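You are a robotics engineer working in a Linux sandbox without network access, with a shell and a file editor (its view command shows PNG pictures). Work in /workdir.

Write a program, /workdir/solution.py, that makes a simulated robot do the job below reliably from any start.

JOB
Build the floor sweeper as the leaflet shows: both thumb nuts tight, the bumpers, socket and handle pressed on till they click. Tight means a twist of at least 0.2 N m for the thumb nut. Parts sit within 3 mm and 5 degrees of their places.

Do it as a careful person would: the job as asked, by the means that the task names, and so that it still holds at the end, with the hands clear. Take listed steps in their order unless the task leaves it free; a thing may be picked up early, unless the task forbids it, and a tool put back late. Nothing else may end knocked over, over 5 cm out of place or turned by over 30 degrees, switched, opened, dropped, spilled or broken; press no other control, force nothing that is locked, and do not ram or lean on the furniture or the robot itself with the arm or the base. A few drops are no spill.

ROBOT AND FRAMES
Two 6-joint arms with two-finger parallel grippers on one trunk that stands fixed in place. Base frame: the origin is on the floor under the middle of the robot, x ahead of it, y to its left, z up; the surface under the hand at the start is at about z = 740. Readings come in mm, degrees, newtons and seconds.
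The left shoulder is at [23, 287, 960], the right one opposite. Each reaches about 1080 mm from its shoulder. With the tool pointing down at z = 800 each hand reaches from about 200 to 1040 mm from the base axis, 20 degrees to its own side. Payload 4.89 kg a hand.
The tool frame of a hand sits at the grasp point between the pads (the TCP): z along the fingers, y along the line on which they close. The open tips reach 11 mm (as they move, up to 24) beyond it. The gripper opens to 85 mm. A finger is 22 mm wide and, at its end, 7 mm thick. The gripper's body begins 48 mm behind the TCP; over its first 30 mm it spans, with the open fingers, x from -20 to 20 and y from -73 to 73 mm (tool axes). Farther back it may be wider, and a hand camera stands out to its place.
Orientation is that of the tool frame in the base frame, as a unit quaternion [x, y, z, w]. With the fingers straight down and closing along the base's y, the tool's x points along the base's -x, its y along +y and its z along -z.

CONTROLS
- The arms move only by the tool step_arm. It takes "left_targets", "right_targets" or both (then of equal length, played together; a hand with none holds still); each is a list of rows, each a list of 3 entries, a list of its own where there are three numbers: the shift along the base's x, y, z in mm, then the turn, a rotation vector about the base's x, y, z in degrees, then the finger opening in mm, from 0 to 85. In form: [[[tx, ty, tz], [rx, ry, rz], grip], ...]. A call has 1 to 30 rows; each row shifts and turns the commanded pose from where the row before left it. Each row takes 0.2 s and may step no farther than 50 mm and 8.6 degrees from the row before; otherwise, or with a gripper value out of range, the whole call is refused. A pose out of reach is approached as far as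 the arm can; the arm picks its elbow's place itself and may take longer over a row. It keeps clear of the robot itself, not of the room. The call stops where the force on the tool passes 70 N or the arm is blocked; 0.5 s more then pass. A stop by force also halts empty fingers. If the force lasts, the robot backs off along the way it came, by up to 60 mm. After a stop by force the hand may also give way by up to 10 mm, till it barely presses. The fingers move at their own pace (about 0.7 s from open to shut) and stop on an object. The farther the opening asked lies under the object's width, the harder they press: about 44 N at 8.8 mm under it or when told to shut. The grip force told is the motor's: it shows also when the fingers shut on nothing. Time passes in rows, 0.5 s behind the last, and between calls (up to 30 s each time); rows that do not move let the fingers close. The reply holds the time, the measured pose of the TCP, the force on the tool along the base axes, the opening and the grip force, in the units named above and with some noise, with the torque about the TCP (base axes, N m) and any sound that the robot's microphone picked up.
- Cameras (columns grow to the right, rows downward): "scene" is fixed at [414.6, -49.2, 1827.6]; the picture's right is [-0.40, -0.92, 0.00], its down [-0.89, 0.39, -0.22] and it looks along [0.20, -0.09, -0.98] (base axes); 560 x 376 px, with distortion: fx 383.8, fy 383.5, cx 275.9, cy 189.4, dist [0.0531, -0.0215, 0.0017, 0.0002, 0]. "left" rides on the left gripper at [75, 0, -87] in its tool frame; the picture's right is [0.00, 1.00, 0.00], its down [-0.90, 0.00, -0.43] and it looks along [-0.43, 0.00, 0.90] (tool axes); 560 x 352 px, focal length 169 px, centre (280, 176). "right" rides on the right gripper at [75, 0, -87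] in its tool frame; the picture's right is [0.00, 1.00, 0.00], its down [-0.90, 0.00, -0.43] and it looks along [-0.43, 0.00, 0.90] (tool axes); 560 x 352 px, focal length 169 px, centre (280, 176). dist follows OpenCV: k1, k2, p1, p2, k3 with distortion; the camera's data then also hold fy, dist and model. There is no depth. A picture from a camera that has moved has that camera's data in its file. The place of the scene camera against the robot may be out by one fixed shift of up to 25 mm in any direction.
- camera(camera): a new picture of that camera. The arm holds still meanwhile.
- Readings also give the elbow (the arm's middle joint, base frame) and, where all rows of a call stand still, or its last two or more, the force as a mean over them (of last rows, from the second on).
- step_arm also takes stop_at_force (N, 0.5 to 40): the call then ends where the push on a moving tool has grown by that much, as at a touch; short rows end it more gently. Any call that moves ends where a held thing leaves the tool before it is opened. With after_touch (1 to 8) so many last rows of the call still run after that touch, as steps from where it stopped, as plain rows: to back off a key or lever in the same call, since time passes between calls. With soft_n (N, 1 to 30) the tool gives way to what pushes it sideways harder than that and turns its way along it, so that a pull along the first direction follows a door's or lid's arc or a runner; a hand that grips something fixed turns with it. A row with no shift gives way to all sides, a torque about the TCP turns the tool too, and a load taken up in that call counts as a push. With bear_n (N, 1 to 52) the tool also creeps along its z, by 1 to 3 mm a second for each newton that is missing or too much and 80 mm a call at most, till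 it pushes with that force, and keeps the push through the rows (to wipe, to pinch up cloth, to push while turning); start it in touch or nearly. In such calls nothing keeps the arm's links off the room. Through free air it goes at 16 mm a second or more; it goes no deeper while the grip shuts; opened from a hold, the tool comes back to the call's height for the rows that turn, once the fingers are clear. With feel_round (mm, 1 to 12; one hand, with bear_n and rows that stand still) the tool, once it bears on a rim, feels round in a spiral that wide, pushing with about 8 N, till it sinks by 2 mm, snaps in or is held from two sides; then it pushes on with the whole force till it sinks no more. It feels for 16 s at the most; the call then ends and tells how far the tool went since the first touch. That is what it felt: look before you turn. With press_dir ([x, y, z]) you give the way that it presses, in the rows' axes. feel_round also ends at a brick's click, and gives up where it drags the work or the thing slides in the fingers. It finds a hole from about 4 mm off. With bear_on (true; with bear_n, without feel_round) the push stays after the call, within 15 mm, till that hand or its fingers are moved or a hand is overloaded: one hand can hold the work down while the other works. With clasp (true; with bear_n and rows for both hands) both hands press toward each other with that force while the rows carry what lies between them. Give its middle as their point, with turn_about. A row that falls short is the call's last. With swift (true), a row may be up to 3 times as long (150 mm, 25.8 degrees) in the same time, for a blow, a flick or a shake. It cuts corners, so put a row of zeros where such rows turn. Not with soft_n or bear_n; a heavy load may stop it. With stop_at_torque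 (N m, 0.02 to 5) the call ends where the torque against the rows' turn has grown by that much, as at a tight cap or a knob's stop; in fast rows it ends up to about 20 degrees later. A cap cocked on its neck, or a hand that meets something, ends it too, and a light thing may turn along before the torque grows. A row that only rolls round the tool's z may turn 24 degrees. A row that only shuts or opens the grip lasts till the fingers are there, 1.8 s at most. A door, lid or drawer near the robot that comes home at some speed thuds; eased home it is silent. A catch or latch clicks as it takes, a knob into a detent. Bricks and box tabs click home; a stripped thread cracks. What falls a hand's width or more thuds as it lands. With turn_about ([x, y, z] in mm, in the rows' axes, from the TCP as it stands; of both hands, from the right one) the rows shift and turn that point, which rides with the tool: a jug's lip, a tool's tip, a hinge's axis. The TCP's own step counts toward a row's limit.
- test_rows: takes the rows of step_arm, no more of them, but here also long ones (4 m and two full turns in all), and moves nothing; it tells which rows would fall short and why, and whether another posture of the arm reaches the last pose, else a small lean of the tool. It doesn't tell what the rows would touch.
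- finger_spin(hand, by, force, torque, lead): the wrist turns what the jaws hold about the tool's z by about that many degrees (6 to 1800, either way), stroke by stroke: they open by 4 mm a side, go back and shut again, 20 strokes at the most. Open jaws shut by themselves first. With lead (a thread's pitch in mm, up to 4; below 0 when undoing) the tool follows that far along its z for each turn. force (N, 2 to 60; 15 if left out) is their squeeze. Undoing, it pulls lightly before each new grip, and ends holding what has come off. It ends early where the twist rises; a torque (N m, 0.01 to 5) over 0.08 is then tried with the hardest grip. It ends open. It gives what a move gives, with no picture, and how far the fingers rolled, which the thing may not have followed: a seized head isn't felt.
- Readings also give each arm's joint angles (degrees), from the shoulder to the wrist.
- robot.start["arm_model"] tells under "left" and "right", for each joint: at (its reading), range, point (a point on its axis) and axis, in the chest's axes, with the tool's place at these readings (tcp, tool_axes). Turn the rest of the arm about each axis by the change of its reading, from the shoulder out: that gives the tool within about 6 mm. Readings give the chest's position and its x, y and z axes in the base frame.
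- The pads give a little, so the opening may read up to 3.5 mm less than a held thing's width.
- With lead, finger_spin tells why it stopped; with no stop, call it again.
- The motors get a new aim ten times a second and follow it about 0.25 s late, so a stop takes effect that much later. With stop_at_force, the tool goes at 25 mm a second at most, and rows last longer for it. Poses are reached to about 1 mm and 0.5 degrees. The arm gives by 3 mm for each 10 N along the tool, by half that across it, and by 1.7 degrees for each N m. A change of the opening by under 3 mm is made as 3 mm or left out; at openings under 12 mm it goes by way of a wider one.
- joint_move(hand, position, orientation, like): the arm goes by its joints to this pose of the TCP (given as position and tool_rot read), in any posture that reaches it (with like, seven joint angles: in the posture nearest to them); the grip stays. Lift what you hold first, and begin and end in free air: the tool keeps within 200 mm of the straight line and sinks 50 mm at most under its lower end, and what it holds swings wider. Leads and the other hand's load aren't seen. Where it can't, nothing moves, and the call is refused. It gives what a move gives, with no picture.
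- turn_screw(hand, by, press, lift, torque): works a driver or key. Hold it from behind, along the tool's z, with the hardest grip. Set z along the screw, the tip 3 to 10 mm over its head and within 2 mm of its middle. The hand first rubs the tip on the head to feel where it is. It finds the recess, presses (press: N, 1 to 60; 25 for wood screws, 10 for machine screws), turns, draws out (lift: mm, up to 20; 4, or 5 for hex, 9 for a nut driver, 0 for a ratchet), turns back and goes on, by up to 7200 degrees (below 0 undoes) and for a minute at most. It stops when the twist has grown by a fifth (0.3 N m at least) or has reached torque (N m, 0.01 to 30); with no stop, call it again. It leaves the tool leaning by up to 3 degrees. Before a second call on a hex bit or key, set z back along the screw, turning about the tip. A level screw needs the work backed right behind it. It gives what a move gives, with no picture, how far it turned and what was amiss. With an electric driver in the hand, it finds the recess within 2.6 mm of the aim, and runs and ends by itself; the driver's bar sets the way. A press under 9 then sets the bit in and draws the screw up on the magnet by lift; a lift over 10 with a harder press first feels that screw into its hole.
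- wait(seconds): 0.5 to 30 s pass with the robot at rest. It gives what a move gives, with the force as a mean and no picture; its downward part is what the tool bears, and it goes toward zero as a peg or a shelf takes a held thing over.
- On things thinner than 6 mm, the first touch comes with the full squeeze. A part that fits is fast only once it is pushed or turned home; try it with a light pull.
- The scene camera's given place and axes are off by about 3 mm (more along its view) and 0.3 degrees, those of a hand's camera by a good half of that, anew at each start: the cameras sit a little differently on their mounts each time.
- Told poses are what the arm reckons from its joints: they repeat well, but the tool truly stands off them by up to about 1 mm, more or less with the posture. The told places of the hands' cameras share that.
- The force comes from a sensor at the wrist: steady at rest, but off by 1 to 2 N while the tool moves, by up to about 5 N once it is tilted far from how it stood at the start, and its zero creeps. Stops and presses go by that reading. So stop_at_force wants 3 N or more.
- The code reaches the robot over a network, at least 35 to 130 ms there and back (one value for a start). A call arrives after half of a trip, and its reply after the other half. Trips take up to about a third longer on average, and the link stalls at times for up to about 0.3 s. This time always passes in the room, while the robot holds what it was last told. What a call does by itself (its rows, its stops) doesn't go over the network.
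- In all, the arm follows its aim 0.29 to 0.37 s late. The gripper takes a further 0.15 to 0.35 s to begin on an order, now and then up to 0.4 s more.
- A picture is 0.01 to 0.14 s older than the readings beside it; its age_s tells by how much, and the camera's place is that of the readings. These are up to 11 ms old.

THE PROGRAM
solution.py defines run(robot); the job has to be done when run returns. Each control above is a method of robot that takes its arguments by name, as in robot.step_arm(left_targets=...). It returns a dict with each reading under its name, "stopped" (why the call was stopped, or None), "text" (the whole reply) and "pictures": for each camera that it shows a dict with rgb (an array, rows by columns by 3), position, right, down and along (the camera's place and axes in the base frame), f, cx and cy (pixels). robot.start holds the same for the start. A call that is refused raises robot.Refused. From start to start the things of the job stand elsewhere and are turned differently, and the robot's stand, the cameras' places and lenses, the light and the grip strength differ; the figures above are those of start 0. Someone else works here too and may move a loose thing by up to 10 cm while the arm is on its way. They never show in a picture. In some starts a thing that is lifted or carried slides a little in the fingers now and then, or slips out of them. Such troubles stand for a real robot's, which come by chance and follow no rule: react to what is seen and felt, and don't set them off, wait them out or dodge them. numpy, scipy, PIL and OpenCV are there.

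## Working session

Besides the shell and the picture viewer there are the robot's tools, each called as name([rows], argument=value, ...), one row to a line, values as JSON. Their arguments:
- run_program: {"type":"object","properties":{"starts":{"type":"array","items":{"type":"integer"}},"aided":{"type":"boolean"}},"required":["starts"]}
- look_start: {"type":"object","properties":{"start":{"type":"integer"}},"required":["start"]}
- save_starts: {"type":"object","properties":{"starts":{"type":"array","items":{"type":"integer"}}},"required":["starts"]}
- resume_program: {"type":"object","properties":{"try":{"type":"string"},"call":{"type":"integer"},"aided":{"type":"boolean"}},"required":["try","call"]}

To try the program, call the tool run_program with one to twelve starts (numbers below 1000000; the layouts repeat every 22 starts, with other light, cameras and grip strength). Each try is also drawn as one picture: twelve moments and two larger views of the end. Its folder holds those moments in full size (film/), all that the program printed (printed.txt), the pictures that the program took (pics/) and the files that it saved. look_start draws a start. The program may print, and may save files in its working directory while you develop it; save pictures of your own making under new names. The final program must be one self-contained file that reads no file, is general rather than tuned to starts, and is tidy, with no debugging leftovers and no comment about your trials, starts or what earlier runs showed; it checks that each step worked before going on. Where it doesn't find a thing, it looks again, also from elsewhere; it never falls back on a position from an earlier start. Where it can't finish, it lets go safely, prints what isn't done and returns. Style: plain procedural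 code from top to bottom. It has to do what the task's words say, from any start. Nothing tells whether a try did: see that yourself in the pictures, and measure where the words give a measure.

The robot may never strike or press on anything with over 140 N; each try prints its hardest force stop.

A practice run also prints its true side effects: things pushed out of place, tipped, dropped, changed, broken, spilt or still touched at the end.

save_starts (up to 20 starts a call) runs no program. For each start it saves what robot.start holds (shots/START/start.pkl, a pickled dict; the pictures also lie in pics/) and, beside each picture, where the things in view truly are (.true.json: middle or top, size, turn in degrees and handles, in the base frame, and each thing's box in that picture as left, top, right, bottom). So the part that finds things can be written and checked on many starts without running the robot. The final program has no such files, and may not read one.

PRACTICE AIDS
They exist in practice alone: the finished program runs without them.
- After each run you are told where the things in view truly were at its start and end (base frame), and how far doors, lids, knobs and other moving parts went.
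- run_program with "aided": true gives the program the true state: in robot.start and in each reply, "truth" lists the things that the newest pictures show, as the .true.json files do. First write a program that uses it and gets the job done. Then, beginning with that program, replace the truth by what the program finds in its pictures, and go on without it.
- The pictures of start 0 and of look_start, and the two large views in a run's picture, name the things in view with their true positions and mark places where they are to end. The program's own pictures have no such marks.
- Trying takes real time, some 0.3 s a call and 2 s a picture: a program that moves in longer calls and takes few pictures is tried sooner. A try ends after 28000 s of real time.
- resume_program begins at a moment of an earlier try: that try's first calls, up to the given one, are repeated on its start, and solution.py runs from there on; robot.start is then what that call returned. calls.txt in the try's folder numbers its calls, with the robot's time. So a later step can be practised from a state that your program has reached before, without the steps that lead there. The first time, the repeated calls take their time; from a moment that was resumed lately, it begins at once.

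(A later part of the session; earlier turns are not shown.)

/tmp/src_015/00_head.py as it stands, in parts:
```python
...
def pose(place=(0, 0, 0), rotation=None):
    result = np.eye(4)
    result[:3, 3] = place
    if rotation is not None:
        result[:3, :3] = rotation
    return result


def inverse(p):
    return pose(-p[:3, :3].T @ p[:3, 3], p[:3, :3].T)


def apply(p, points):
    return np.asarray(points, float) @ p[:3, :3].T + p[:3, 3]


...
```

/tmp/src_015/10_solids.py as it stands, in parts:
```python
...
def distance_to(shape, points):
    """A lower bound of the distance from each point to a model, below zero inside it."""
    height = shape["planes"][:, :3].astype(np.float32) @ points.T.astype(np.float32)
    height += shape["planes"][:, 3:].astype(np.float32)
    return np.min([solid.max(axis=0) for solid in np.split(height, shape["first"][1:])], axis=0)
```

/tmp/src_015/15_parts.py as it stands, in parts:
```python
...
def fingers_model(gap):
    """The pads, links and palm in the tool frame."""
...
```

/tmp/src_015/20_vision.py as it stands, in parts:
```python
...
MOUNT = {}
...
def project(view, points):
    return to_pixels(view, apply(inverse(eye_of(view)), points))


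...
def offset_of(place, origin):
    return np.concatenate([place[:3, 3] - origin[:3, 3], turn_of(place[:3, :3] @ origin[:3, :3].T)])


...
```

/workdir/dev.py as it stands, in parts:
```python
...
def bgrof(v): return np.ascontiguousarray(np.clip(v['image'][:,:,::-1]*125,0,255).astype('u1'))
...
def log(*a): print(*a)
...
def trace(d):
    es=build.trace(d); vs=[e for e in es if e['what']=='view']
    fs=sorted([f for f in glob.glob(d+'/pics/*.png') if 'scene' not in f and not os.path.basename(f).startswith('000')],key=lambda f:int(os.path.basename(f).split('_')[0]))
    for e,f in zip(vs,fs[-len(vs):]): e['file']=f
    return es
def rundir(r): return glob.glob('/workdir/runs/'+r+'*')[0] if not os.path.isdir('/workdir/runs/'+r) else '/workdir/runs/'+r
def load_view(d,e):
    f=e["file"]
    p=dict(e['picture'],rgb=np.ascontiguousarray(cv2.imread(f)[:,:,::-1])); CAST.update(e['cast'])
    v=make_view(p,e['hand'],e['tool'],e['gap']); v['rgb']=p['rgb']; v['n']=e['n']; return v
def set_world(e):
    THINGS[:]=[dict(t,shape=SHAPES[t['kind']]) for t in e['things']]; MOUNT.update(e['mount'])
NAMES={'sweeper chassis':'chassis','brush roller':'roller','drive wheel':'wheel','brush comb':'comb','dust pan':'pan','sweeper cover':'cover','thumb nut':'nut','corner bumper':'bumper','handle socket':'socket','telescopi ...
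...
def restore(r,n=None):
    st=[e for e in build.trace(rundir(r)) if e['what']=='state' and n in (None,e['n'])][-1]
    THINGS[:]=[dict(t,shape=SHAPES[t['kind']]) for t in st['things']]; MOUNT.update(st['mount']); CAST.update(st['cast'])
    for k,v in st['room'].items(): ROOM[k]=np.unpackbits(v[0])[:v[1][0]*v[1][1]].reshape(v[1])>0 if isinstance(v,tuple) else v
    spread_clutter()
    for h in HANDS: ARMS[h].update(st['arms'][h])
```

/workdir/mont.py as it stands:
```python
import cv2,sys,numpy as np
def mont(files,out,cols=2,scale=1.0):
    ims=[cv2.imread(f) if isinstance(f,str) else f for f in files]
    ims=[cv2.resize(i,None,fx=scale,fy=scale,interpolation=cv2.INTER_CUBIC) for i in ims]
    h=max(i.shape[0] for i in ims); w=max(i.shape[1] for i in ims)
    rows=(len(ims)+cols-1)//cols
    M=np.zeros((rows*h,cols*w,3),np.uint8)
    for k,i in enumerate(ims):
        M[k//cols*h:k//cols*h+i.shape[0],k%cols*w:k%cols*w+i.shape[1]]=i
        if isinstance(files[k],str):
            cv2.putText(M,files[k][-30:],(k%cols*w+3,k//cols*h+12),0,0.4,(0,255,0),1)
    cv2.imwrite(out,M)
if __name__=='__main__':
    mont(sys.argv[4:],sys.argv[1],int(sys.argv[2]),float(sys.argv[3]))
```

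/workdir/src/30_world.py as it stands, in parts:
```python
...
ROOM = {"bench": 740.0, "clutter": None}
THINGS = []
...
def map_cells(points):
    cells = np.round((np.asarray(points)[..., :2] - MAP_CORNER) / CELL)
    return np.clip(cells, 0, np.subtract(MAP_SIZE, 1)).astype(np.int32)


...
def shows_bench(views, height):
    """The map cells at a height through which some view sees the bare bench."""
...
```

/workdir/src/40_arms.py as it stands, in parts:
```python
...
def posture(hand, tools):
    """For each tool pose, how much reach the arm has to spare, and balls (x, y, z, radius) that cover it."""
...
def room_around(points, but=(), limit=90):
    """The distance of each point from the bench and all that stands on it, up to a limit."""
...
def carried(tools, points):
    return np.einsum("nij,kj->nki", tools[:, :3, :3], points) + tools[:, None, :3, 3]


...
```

View /workdir/v/a.png

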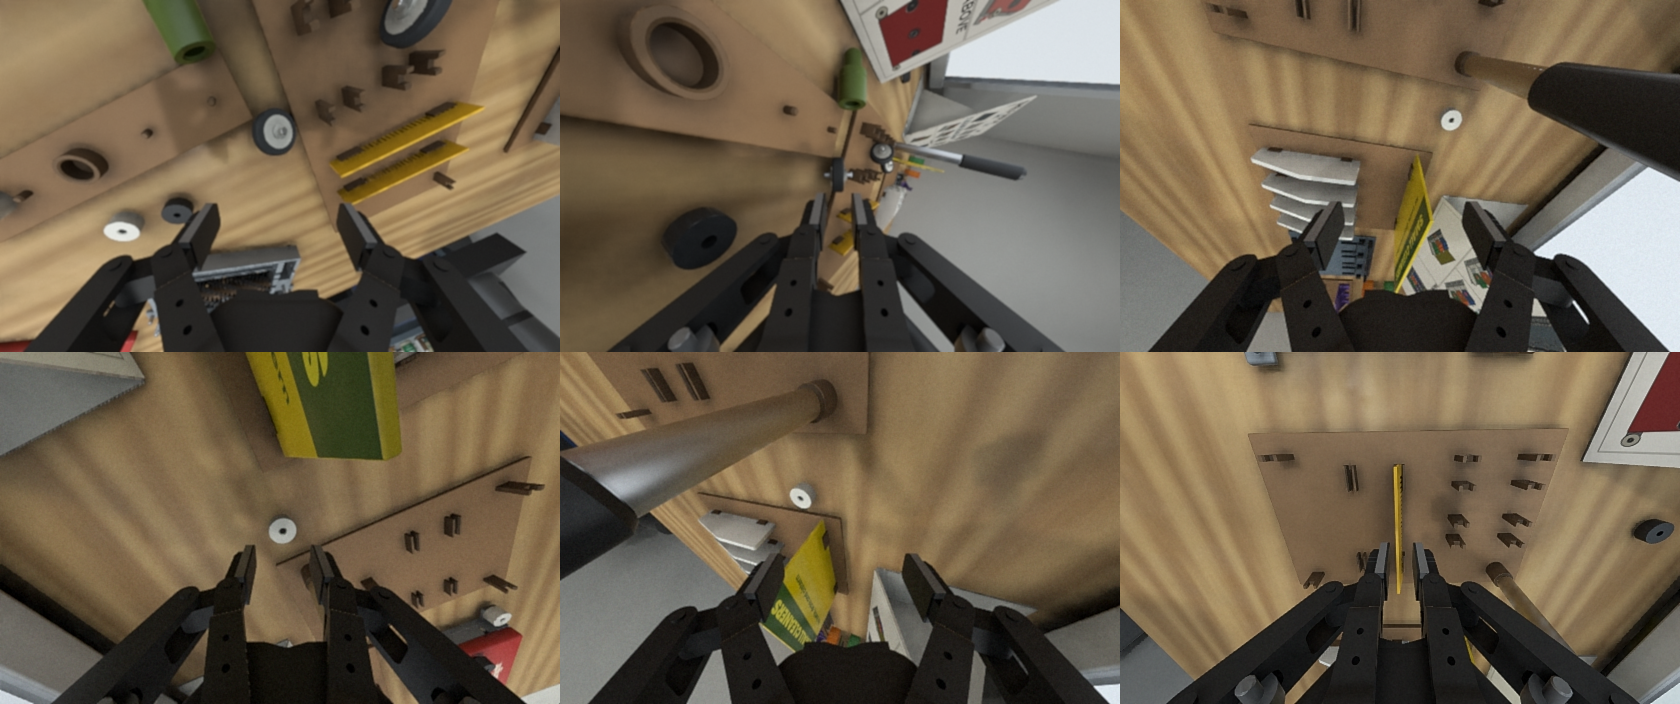

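```bash
cd /workdir && cat > /tmp/c51.py <<'E'
import sys; sys.path.insert(0,'/workdir')
from dev import *
import re
def near(run,n,nv):
    es=build.trace(rundir(run)); st=[e['n'] for e in es if e['what']=='state' and e['n']<n][-1]; restore(run,st)
    v=[e for e in es if e['what']=='view' and e['n']==nv][0]; set_world(v)
    l=[l for l in open(rundir(run)+'/log.txt') if l.startswith('[%d '%n) and ' p (' in l][0]
    p=np.array(re.search(r' p \((.*?)\)',l)[1].split(),float)
    t=pose(p,v['tool'][:3,:3])[None]; balls=posture(v['hand'],t)[1]; rb=room_around(balls[:,:-6,:3])-balls[:,:-6,3]
    print(rb.round(0)); print(balls[0,:3])
    pts=carried(t,fingers_model(round(v['gap']))['hull'])[0]
    for th in THINGS:
        dd=distance_to(th['shape'],apply(inverse(th['pose']),pts))
        if dd.min()<8: print(th['kind'],dd.min(),pts[dd.argmin()],apply(inverse(t[0]),pts[dd.argmin()]))
    print('bench',pts[:,2].min())
near('016_start51',551,549)
H=ROOM['height']; 
for y in range(-500,-620,-10): print(y,[int(H[tuple(map_cells([x,y]))]) for x in range(715,790,5)])
near('016_start54',87,85)
E
python3 /tmp/c51.py; grep -o '"name": "display header"[^}]*' shots/7/pics/*scene*true.json | head -2; python3 -c "
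import json,glob
for t in (lambda j: j if isinstance(j,list) else j.get('things',j))(json.load(open(glob.glob('/workdir/shots/7/pics/*scene*true.json')[0]))):
    if 'header' in t['name']: print(t)"
```

```text
[[25. 55. 17. 17. 21. 40. 42. 40. 40. 42. 42. 36. 30. 19. 34. 35. 35. 35. 35.]]
[[ 756.2  -552.02  888.85   31.  ]
 [ 771.69 -520.85  906.34   22.  ]
 [ 789.06 -474.61  889.45   41.  ]]
bench 759.4068977235198
-500 [0, 0, 0, 0, 0, 0, 0, 0, 0, 0, 0, 0, 0, 0, 0]
-510 [0, 0, 0, 0, 0, 0, 0, 0, 0, 0, 0, 0, 0, 0, 0]
-520 [0, 0, 0, 0, 0, 0, 0, 0, 0, 0, 0, 0, 0, 0, 0]
-530 [0, 0, 0, 0, 0, 0, 0, 0, 0, 0, 0, 0, 0, 0, 0]
-540 [0, 0, 0, 0, 96, 96, 96, 48, 0, 0, 0, 0, 0, 0, 0]
-550 [0, 0, 0, 48, 48, 48, 96, 48, 0, 0, 0, 0, 0, 0, 0]
-560 [0, 0, 0, 36, 36, 36, 36, 36, 0, 0, 0, 0, 0, 0, 0]
-570 [0, 0, 0, 24, 36, 24, 24, 24, 0, 0, 0, 0, 0, 0, 0]
-580 [0, 0, 0, 24, 24, 24, 24, 24, 0, 0, 0, 0, 0, 0, 0]
-590 [0, 0, 0, 0, 0, 0, 0, 0, 0, 0, 0, 0, 0, 0, 0]
-600 [0, 0, 0, 0, 0, 0, 48, 48, 0, 0, 0, 0, 0, 0, 0]
-610 [0, 0, 0, 0, 36, 48, 48, 48, 36, 0, 0, 0, 0, 0, 0]
[[30. 49. 40. 41. 45. 40. 42. 45. 40. 42. 42. 42. 35. 35. 35. 35. 35. 35. 35.]]
[[787.23  73.8  820.99  31.  ]
 [750.51  76.82 833.64  22.  ]
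 [708.39  46.14 830.55  41.  ]]
wheel 3.365385 [741.61 -55.25 757.14] [ 0.   -9.5  24.16]
bench 749.8047584085466
```

```bash
cd /workdir && cat > /tmp/h51.py <<'E'
import sys; sys.path.insert(0,'/workdir')
from dev import *
d=rundir(sys.argv[1]); es=trace(d); V=[e for e in es if e['what']=='view'][:10]; restore(sys.argv[1])
ims=[]
hx,hy=map(float,sys.argv[2:4])
for k in (5,8,9):
    v=load_view(d,V[k]); shows_bench([v],0); im=bgrof(v); im2=im.copy(); im2[v['bench']>0]=(im2[v['bench']>0]*0.4+[150,0,0]).astype('u1')
    for p in project(v,np.array([[hx,hy+s*100,z] for s in(-1,1) for z in (745,810,875)])): cv2.circle(im,tuple(p.astype(int)),2,(0,0,255),-1)
    ims+=[im,im2]
mont(ims[::2]+ims[1::2],'v/a.png',3)
E
python3 /tmp/h51.py 016_start51 737 -635; python3 - <<'E'
import sys; sys.path.insert(0,'/workdir')
from dev import *
seen=set()
for e in build.trace(rundir('016_start51')):
    for t in e.get('truth') or []:
        if t['name'] not in NAMES and t['name'] not in seen: seen.add(t['name']); print({k:v for k,v in t.items() if k in('name','centre','size','top','yaw')})
E
```

```text
(no output)
```

View /workdir/v/a.png

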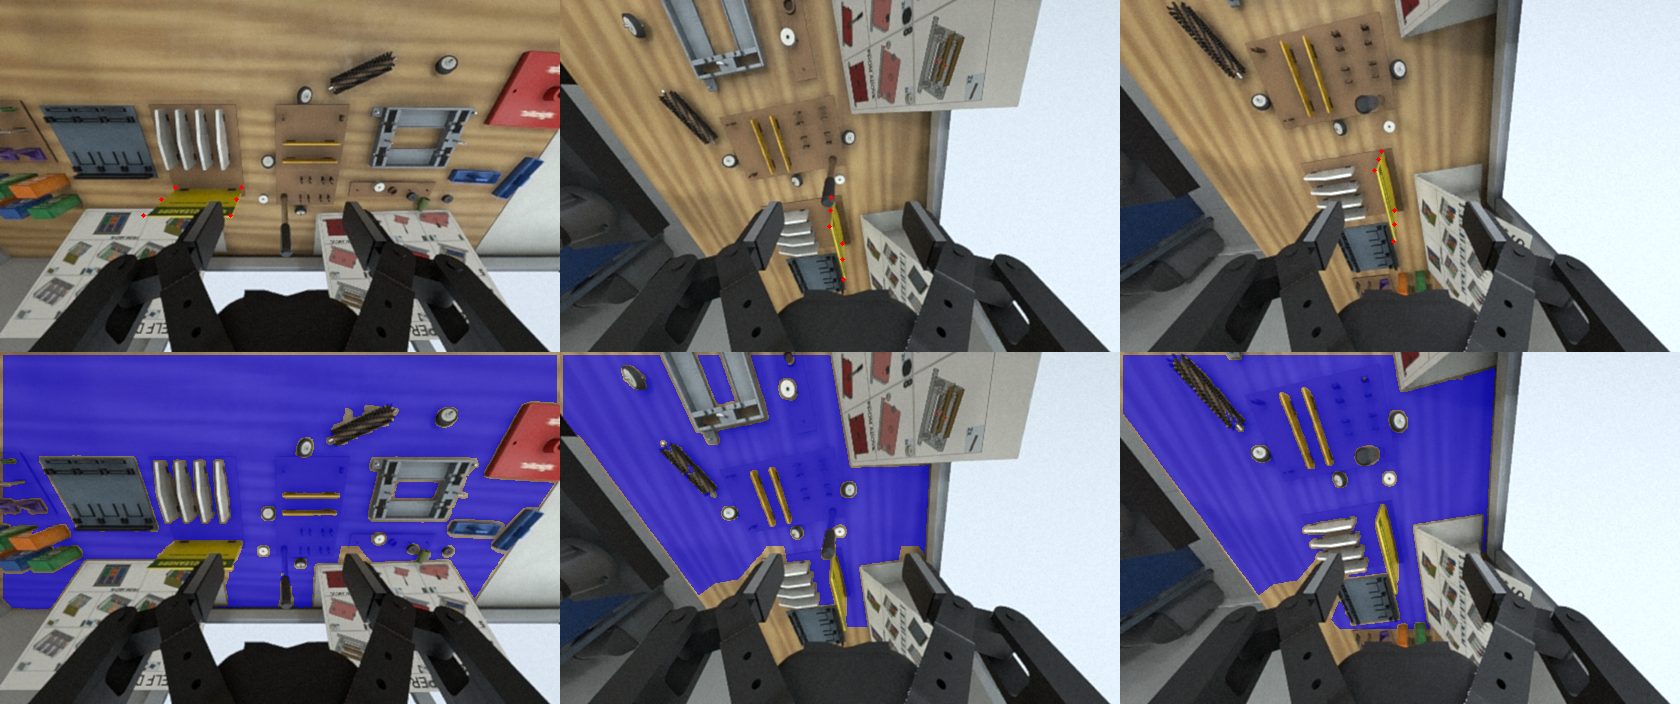

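```bash
cd /workdir && cat > /tmp/h51.py <<'E'
import sys; sys.path.insert(0,'/workdir')
from dev import *
d=rundir(sys.argv[1]); es=trace(d); V=[e for e in es if e['what']=='view']; restore(sys.argv[1])
views=[load_view(d,e) for e in V[:10]]
for M in (V[11]['mount'],dict(MOUNT)):
    MOUNT.update(M); print(offset_of(MOUNT['right'],np.eye(4)))
    for level in range(132,0,-24):
        S=[shows_bench([v],level) for v in views]
        print('%3d'%level,''.join(next((str(k) for k in range(9,-1,-1) if S[k][tuple(map_cells([x,-570]))]),'#') for x in range(710,770,2)))
E
python3 /tmp/h51.py 016_start51; W=250 ./lg 016_start51 0 60 | grep -v NOROUTE
```

```text
[-1.62 -0.22  4.57  0.02 -0.05 -0.08]
132 9999999999999#########77777777
108 999999999777##########777####9
 84 999999877777777777777777###999
 60 999988877777###########7799999
 36 998888877777777777777777999999
 12 98888887776##########999999999
[-1.75  1.42 -0.16 -0.13 -0.02  0.08]
132 99999999999##########777777777
108 999999997777#########777#####9
 84 999999877777777777777777###999
 60 99998877777###########77#99999
 36 998888877777777777777779999999
 12 988888777775#########999999999
[24 47s] pattern 0.93 [820. -92. 740.]
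[24 47s] pattern 1.32 [ 596. -344. 740.]
[24 47s] pattern 1.20 [740. -86. 740.]
[28 85s] refind chassis [586.43 -73.91 735.35] [-0. 0. 1.] (0.57 0.72) moved 1.02
[49 157s] mounts ([ 0.1 1.72 -1.67 -0.02 0.08 -0.05] [-1.75 1.42 -0.16 -0.13 -0.02 0.08]) [586.53 -75.43 740. ]
[49 157s] STATE stock
[53 172s] refind roller [ 444.01 -246.6 758.37] [ 0.39 -0.92 0. ] (0.70 0.82) moved 1.56
[56 192s] take roller [ 0.65 0.42 -0.05 0.06 0.03 -0.03] 0.85
```

```bash
cd /workdir && wc -l src/*.py && cat src/00_head.py src/10_solids.py src/15_parts.py
```

```text
    80 src/00_head.py
    71 src/10_solids.py
   106 src/15_parts.py
   323 src/20_vision.py
   309 src/30_world.py
   326 src/40_arms.py
   266 src/50_looking.py
   135 src/60_planning.py
   104 src/70_handling.py
   252 src/80_building.py
    68 src/90_job.py
  2040 total
"""Builds the floor sweeper in the order of its leaflet.

Lengths are in mm and angles in degrees. A pose is a 4 x 4 matrix in the base frame.
Every part has a solid model. The models are fitted to the pictures of the hand cameras,
on the bench and again in the fingers, and the same models keep the hands clear of things.
"""
import functools
import itertools

import cv2
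import numpy as np
from scipy import ndimage
from scipy.spatial import ConvexHull
from scipy.spatial.transform import Rotation

HANDS = ("left", "right")
X, Y, Z = np.eye(3)
RANDOM = np.random.default_rng(1)


# ---------------------------------------------------------------- poses

def unit(v):
    return v / (np.linalg.norm(v, axis=-1, keepdims=True) + 1e-12)


def turn(vector):
    return cv2.Rodrigues(np.radians(np.asarray(vector, float)))[0]


def turn_of(rotation):
    return Rotation.from_matrix(rotation).as_rotvec(degrees=True)


def turn_onto(a, b):
    """The smallest rotation that takes direction a to direction b."""
    axis = np.cross(a, b)
    if np.linalg.norm(axis) < 1e-6:
        axis = np.cross(a, X if abs(a[0]) < 0.9 else Y)
    return turn(unit(axis) * angle(a, b))


def angle(a, b):
    return float(np.degrees(np.arccos(np.clip(unit(a) @ unit(b), -1, 1))))


def pose(place=(0, 0, 0), rotation=None):
    result = np.eye(4)
    result[:3, 3] = place
    if rotation is not None:
        result[:3, :3] = rotation
    return result


def inverse(p):
    return pose(-p[:3, :3].T @ p[:3, 3], p[:3, :3].T)


def apply(p, points):
    return np.asarray(points, float) @ p[:3, :3].T + p[:3, 3]


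def shifted(p, by):
    return pose(p[:3, 3] + by, p[:3, :3])


def apart(a, b):
    """Distance and angle between two poses."""
    cosine = (np.sum(a[:3, :3] * b[:3, :3]) - 1) / 2
    return float(np.linalg.norm(a[:3, 3] - b[:3, 3])), float(np.degrees(np.arccos(np.clip(cosine, -1, 1))))


def heading(v):
    return float(np.degrees(np.arctan2(v[1], v[0])))


def levelled(p, height):
    return pose([*p[:2, 3], height], turn(Z * heading(p[:3, 0])))


# ---------------------------------------------------------------- solid models

BENCH, DARK, WHITE, GREY, YELLOW, BLUE, RED, GREEN, BRISTLE, STEEL, HIDDEN = range(11)
NOTHING = -1


def box(xs, ys, zs, paint):
    return np.array(list(itertools.product(xs, ys, zs)), float), paint


def lathe(profile, paint, at=(0, 0), sides=24):
    """A convex solid turned about z, from (radius, height) pairs."""
    around = (np.arange(sides) + 0.5) * 2 * np.pi / sides
    grow = 2 / (1 + np.cos(np.pi / sides))
    return np.array([[at[0] + grow * r * np.cos(a), at[1] + grow * r * np.sin(a), z]
                     for r, z in profile for a in around]), paint


def model(solids, spacing=2.0, least=1):
    """The face planes of convex solids, with sample points along their edges and on their skin."""
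    planes, first, edges, facets = [], [], [], []
    for corners, paint in solids:
        hull = ConvexHull(corners)
        first.append(len(planes))
        planes.extend(np.unique(hull.equations.round(5), axis=0))
        facets.extend((corners[three], plane[:3], paint) for three, plane in zip(hull.simplices, hull.equations))
        for i, j in np.argwhere(hull.neighbors > np.arange(len(hull.simplices))[:, None]):
            one, two = hull.equations[i, :3], hull.equations[hull.neighbors[i, j], :3]
            if one @ two < 0.9999:
                a, b = corners[np.delete(hull.simplices[i], j)]
                count = max(least, round(np.linalg.norm(b - a) / spacing))
                edges.extend([a + (b - a) * (k + 0.5) / count, unit(b - a), one, two] for k in range(count))
    edges, corners = np.array(edges).reshape(-1, 4, 3), np.vstack([c for c, _ in solids])
    middle = (corners.min(axis=0) + corners.max(axis=0)) / 2
    shape = {"solids": solids, "planes": np.array(planes), "first": np.array(first), "corners": corners,
             "paint": np.array([paint for _, paint in solids]), "middle": middle,
             "half": corners.max(axis=0) - middle, "radius": np.linalg.norm(corners - middle, axis=1).max(),
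             "point": edges[:, 0], "tangent": edges[:, 1], "one": edges[:, 2], "two": edges[:, 3]}
    triangles, normals, colours = (np.array(column) for column in zip(*facets))
    area = np.linalg.norm(np.cross(triangles[:, 1] - triangles[:, 0], triangles[:, 2] - triangles[:, 0]), axis=1)
    chosen = RANDOM.choice(len(area), 1500, p=area / area.sum())
    skin = np.einsum("nk,nkj->nj", RANDOM.dirichlet([1, 1, 1], len(chosen)), triangles[chosen])
    outside = np.flatnonzero(distance_to(shape, skin + 0.03 * normals[chosen]) > 0)[:400]
    shape.update(skin=skin[outside], skin_normal=normals[chosen[outside]], skin_paint=colours[chosen[outside]],
                 hull=np.vstack([edges[np.sum(edges[:, 2] * edges[:, 3], axis=1) < 0.9, 0], skin[outside]]))
    return shape


def cast(shape, eye, rays):
    """Depth, paint and surface normal where rays from one eye first meet a model."""
    normals, first = shape["planes"][:, :3].astype(np.float32), shape["first"]
    slope = normals @ rays.T.astype(np.float32)
    slope[np.abs(slope) < 1e-7] = 1e-7
    depth = -(normals @ eye + shape["planes"][:, 3]).astype(np.float32)[:, None] / slope
    enter, leave = np.where(slope < 0, depth, -np.inf), np.where(slope > 0, depth, np.inf)
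    best, face, paint = np.full(len(rays), 1e6), np.zeros(len(rays), int), np.full(len(rays), NOTHING)
    for begin, end, colour in zip(first, np.append(first[1:], len(normals)), shape["paint"]):
        near = enter[begin:end].max(axis=0)
        hit = np.flatnonzero((near < leave[begin:end].min(axis=0)) & (near > 0) & (near < best))
        best[hit], paint[hit] = near[hit], colour
        face[hit] = begin + enter[begin:end, hit].argmax(axis=0)
    return best, paint, np.where(paint[:, None] == NOTHING, 0, normals[face])


def distance_to(shape, points):
    """A lower bound of the distance from each point to a model, below zero inside it."""
    height = shape["planes"][:, :3].astype(np.float32) @ points.T.astype(np.float32)
    height += shape["planes"][:, 3:].astype(np.float32)
    return np.min([solid.max(axis=0) for solid in np.split(height, shape["first"][1:])], axis=0)


# ---------------------------------------------------------------- the parts

STUD_X, STUD_TOP, WALL_TOP = 85.6, 57.0, 26.6
PIN_X, PIN_Y, PIN_TOP, EAR_TOP = 116.0, -64.0, 21.0, 9.0
COVER_TOP, BOSS_TOP = 16.0, 35.0
BOARD_TOP = 8.0


def chassis_solids():
    """The chassis: x along the roller, the ears toward -y, z from the bench."""
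    solids, wall = [], (5, WALL_TOP)
    for s in (-1, 1):
        inner, outer = (s * 65.9, s * 74.1), (s * 93.7, s * 99)
        solids += [box((-99, 99), (s * 71, s * 75), wall, GREY),
                   box((-66, 66), (s * 27.3, s * 71), (5, 7), GREY),
                   box((-66, 66), (s * 27.3, s * 29.5), (5, 12.8), GREY),
                   box((s * 74.1, s * 93.7), (-17, 17), wall, GREY),
                   box((s * 99, s * 124), (-74.8, -53.5), (5, EAR_TOP), GREY),
                   box(outer, (-71, 71), (5, 17), GREY),
                   box(outer, (-36.2, 36.2), wall, GREY),
                   box(inner, (-22.3, 22.3), (5, 16.5), GREY),
                   lathe([(2.9, WALL_TOP), (2.9, STUD_TOP - 1), (2.1, STUD_TOP)], STEEL, (s * STUD_X, 0), 10),
                   lathe([(2.5, EAR_TOP), (2.5, PIN_TOP)], STEEL, (s * PIN_X, PIN_Y), 10)]
        for t in (-1, 1):
            solids += [box(outer, (t * 43.8, t * 71), wall, GREY),
                       box(inner, (t * 43.8, t * 71), wall, GREY),
                       box(inner, (t * 27.8, t * 36.2), wall, GREY),
                       box(inner, (t * 27.8, t * 71), (5, 17), GREY),
                       box(inner, (t * 4.1, t * 22.3), wall, GREY)]
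    return solids


def pan_solids():
    solids = [box((-61.5, 61.5), (-16, 16), (0, 2), BLUE), box((-15.7, 15.7), (-3, 3), (2, 32), BLUE)]
    levels = ((61.5, 16.0, 0), (63.7, 18.2, 20))
    for s in (-1, 1):
        solids.append((np.array([[t * x, s * (y - inset), z] for x, y, z in levels
                                 for t in (-1, 1) for inset in (0, 2.2)]), BLUE))
        solids.append((np.array([[s * (x - inset), t * y, z] for x, y, z in levels
                                 for t in (-1, 1) for inset in (0, 2.2)]), BLUE))
    return solids


def rack_solids():
    """The board that holds the combs and the handle: x from the first comb toward the second."""
    solids = [box((-84, 201), (-90, 90), (0, 8), BENCH), lathe([(10.5, 8), (10.5, 30)], BENCH, (166, -66), 12)]
    forks = [(-60, y) for y in (-70, 70)] + [(x, y) for x in (107, 167) for y in (-17, 6, 44, 67)]
    solids += [box((x + s * 2, x + s * 5), (y - 10, y + 10), (8, 18), BENCH)
               for x in (0, 47) for y in (-47, 47) for s in (-1, 1)]
    return solids + [box((x - 7, x + 7), (y - 2.5, y + 2.5), (8, 33), BENCH) for x, y in forks]


SHAPES = {
    "chassis": model(chassis_solids(), 3.0),
    "roller": model([lathe([(18.3, -59), (18.3, 59)], BRISTLE), lathe([(18.2, -63), (18.2, 63)], HIDDEN)]
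                    + [lathe([(2.6, s * 63), (2.6, s * 73)], GREY, sides=10) for s in (-1, 1)], 2.5, 2),
    "wheel": model([lathe([(17, -6.2), (19, -4.3), (19, 4.3), (17, 6.2)], DARK),
                    lathe([(13.4, -6.3), (13.4, 6.3)], WHITE), lathe([(6.5, -8.4), (6.5, 8.4)], WHITE, sides=12),
                    lathe([(2.75, -14.7), (2.75, 14.7)], STEEL, sides=10)]),
    "comb": model([box((-71.3, 71.3), (-1.5, 1.5), (-3, 13), YELLOW), box((-62, 62), (-1.5, 1.5), (-13, -3), HIDDEN)]
                  + [box((s * 62, s * 71.3), (-1.5, 1.5), (-13, -3), YELLOW) for s in (-1, 1)], 3.0, 5),
    "pan": model(pan_solids()),
    "cover": model([box((-98.6, 98.6), (-74.6, 74.6), (0, COVER_TOP), RED),
                    lathe([(15.7, 1), (15.7, BOSS_TOP)], RED), lathe([(9.6, 1), (9.6, BOSS_TOP + 0.1)], STEEL)]
                   + [lathe([(4, 1), (4, COVER_TOP + 0.1)], STEEL, (s * STUD_X, 0), 12) for s in (-1, 1)], 2.5),
    "nut": model([lathe([(13.4, -3.5), (13.4, 7.5)], DARK), lathe([(8, -7.5), (8, 0)], DARK),
                  lathe([(2.9, -7.6), (2.9, 7.6)], STEEL, sides=12)]),
    "bumper": model([lathe([(13.6, -7), (13.6, 7)], WHITE), lathe([(3.1, -7.1), (3.1, 7.1)], STEEL, sides=12)]),
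    "socket": model([lathe([(12.1, -5), (12.1, 23)], GREEN), lathe([(6.9, -23), (7.9, -21.5), (7.9, 0)], GREEN),
                     lathe([(8, 0), (8, 23.1)], STEEL)]),
    "handle": model([lathe([(11.2, 132), (11.2, 204.3), (7.4, 210.4)], DARK), lathe([(8, 30), (8, 140)], STEEL),
                     lathe([(7, 0), (8, 1.5), (8, 30)], HIDDEN)]),
    "rack": model(rack_solids(), 4.0),
    "leaflet": model([(np.array([[x + back, y, z] for x, z in ((0, 0), (127, 285)) for back in (0, 3)
                                 for y in (-210, 210)]), WHITE),
                      (np.array([[x, y, z] for x, z in ((3, 0), (190, 0), (115, 250)) for y in (-150, 150)]), HIDDEN),
                      box((3, 190), (-210, 210), (0, 1), HIDDEN)], 8.0),
    "strip": model([box((-125, 125), (-23.5, 23.5), (0, 8), BENCH), lathe([(11, 8), (11, 20)], BENCH, sides=12)]
                   + [lathe([(2.2, 8), (2.2, 17)], BENCH, (x, 0), 8) for x in (-104, -52, 52, 104)], 3.0),
}
ROUND = ("roller", "wheel", "nut", "bumper", "socket", "handle")
COUNTS = {"chassis": 1, "cover": 1, "pan": 2, "comb": 2, "handle": 1, "roller": 1, "socket": 1,
          "wheel": 4, "nut": 2, "bumper": 2}


def tip_of(gap):
    """How far the finger tips reach beyond the TCP: the fingers swing on links."""
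    return float(np.sqrt(57.5 ** 2 - (gap / 2 - 5.5) ** 2) - 33.2)


@functools.cache
def fingers_model(gap):
    """The pads, links and palm in the tool frame."""
    half, tip = gap / 2, tip_of(gap)
    solids = [box((-20, 20), (-36, 36), (-70, -52), HIDDEN), box((-34, 34), (-36, 36), (-90, -66), HIDDEN)]
    sections = ((11, [(half, tip), (half + 7.5, tip), (half, tip - 38), (half + 7.5, tip - 38)]),
                (8, [(half + 5, tip - 6), (half + 11, tip - 8), (half + 14, tip - 40), (half + 5, tip - 40)]),
                (19.5, [(half + 1, tip - 46), (half + 6, tip - 41), (half + 13, tip - 43), (half + 15, tip - 49),
                        (21, -66), (6, -66)]),
                (14, [(half + 8, tip - 43), (half + 29, tip - 47), (half + 33, tip - 55), (half / 2 + 50, -68),
                      (21, -68)]))
    for s, (wide, corners) in itertools.product((-1, 1), sections):
        solids.append((np.array([[x, s * y, z] for x in (-wide, wide) for y, z in corners]), HIDDEN))
    return model(solids)
```

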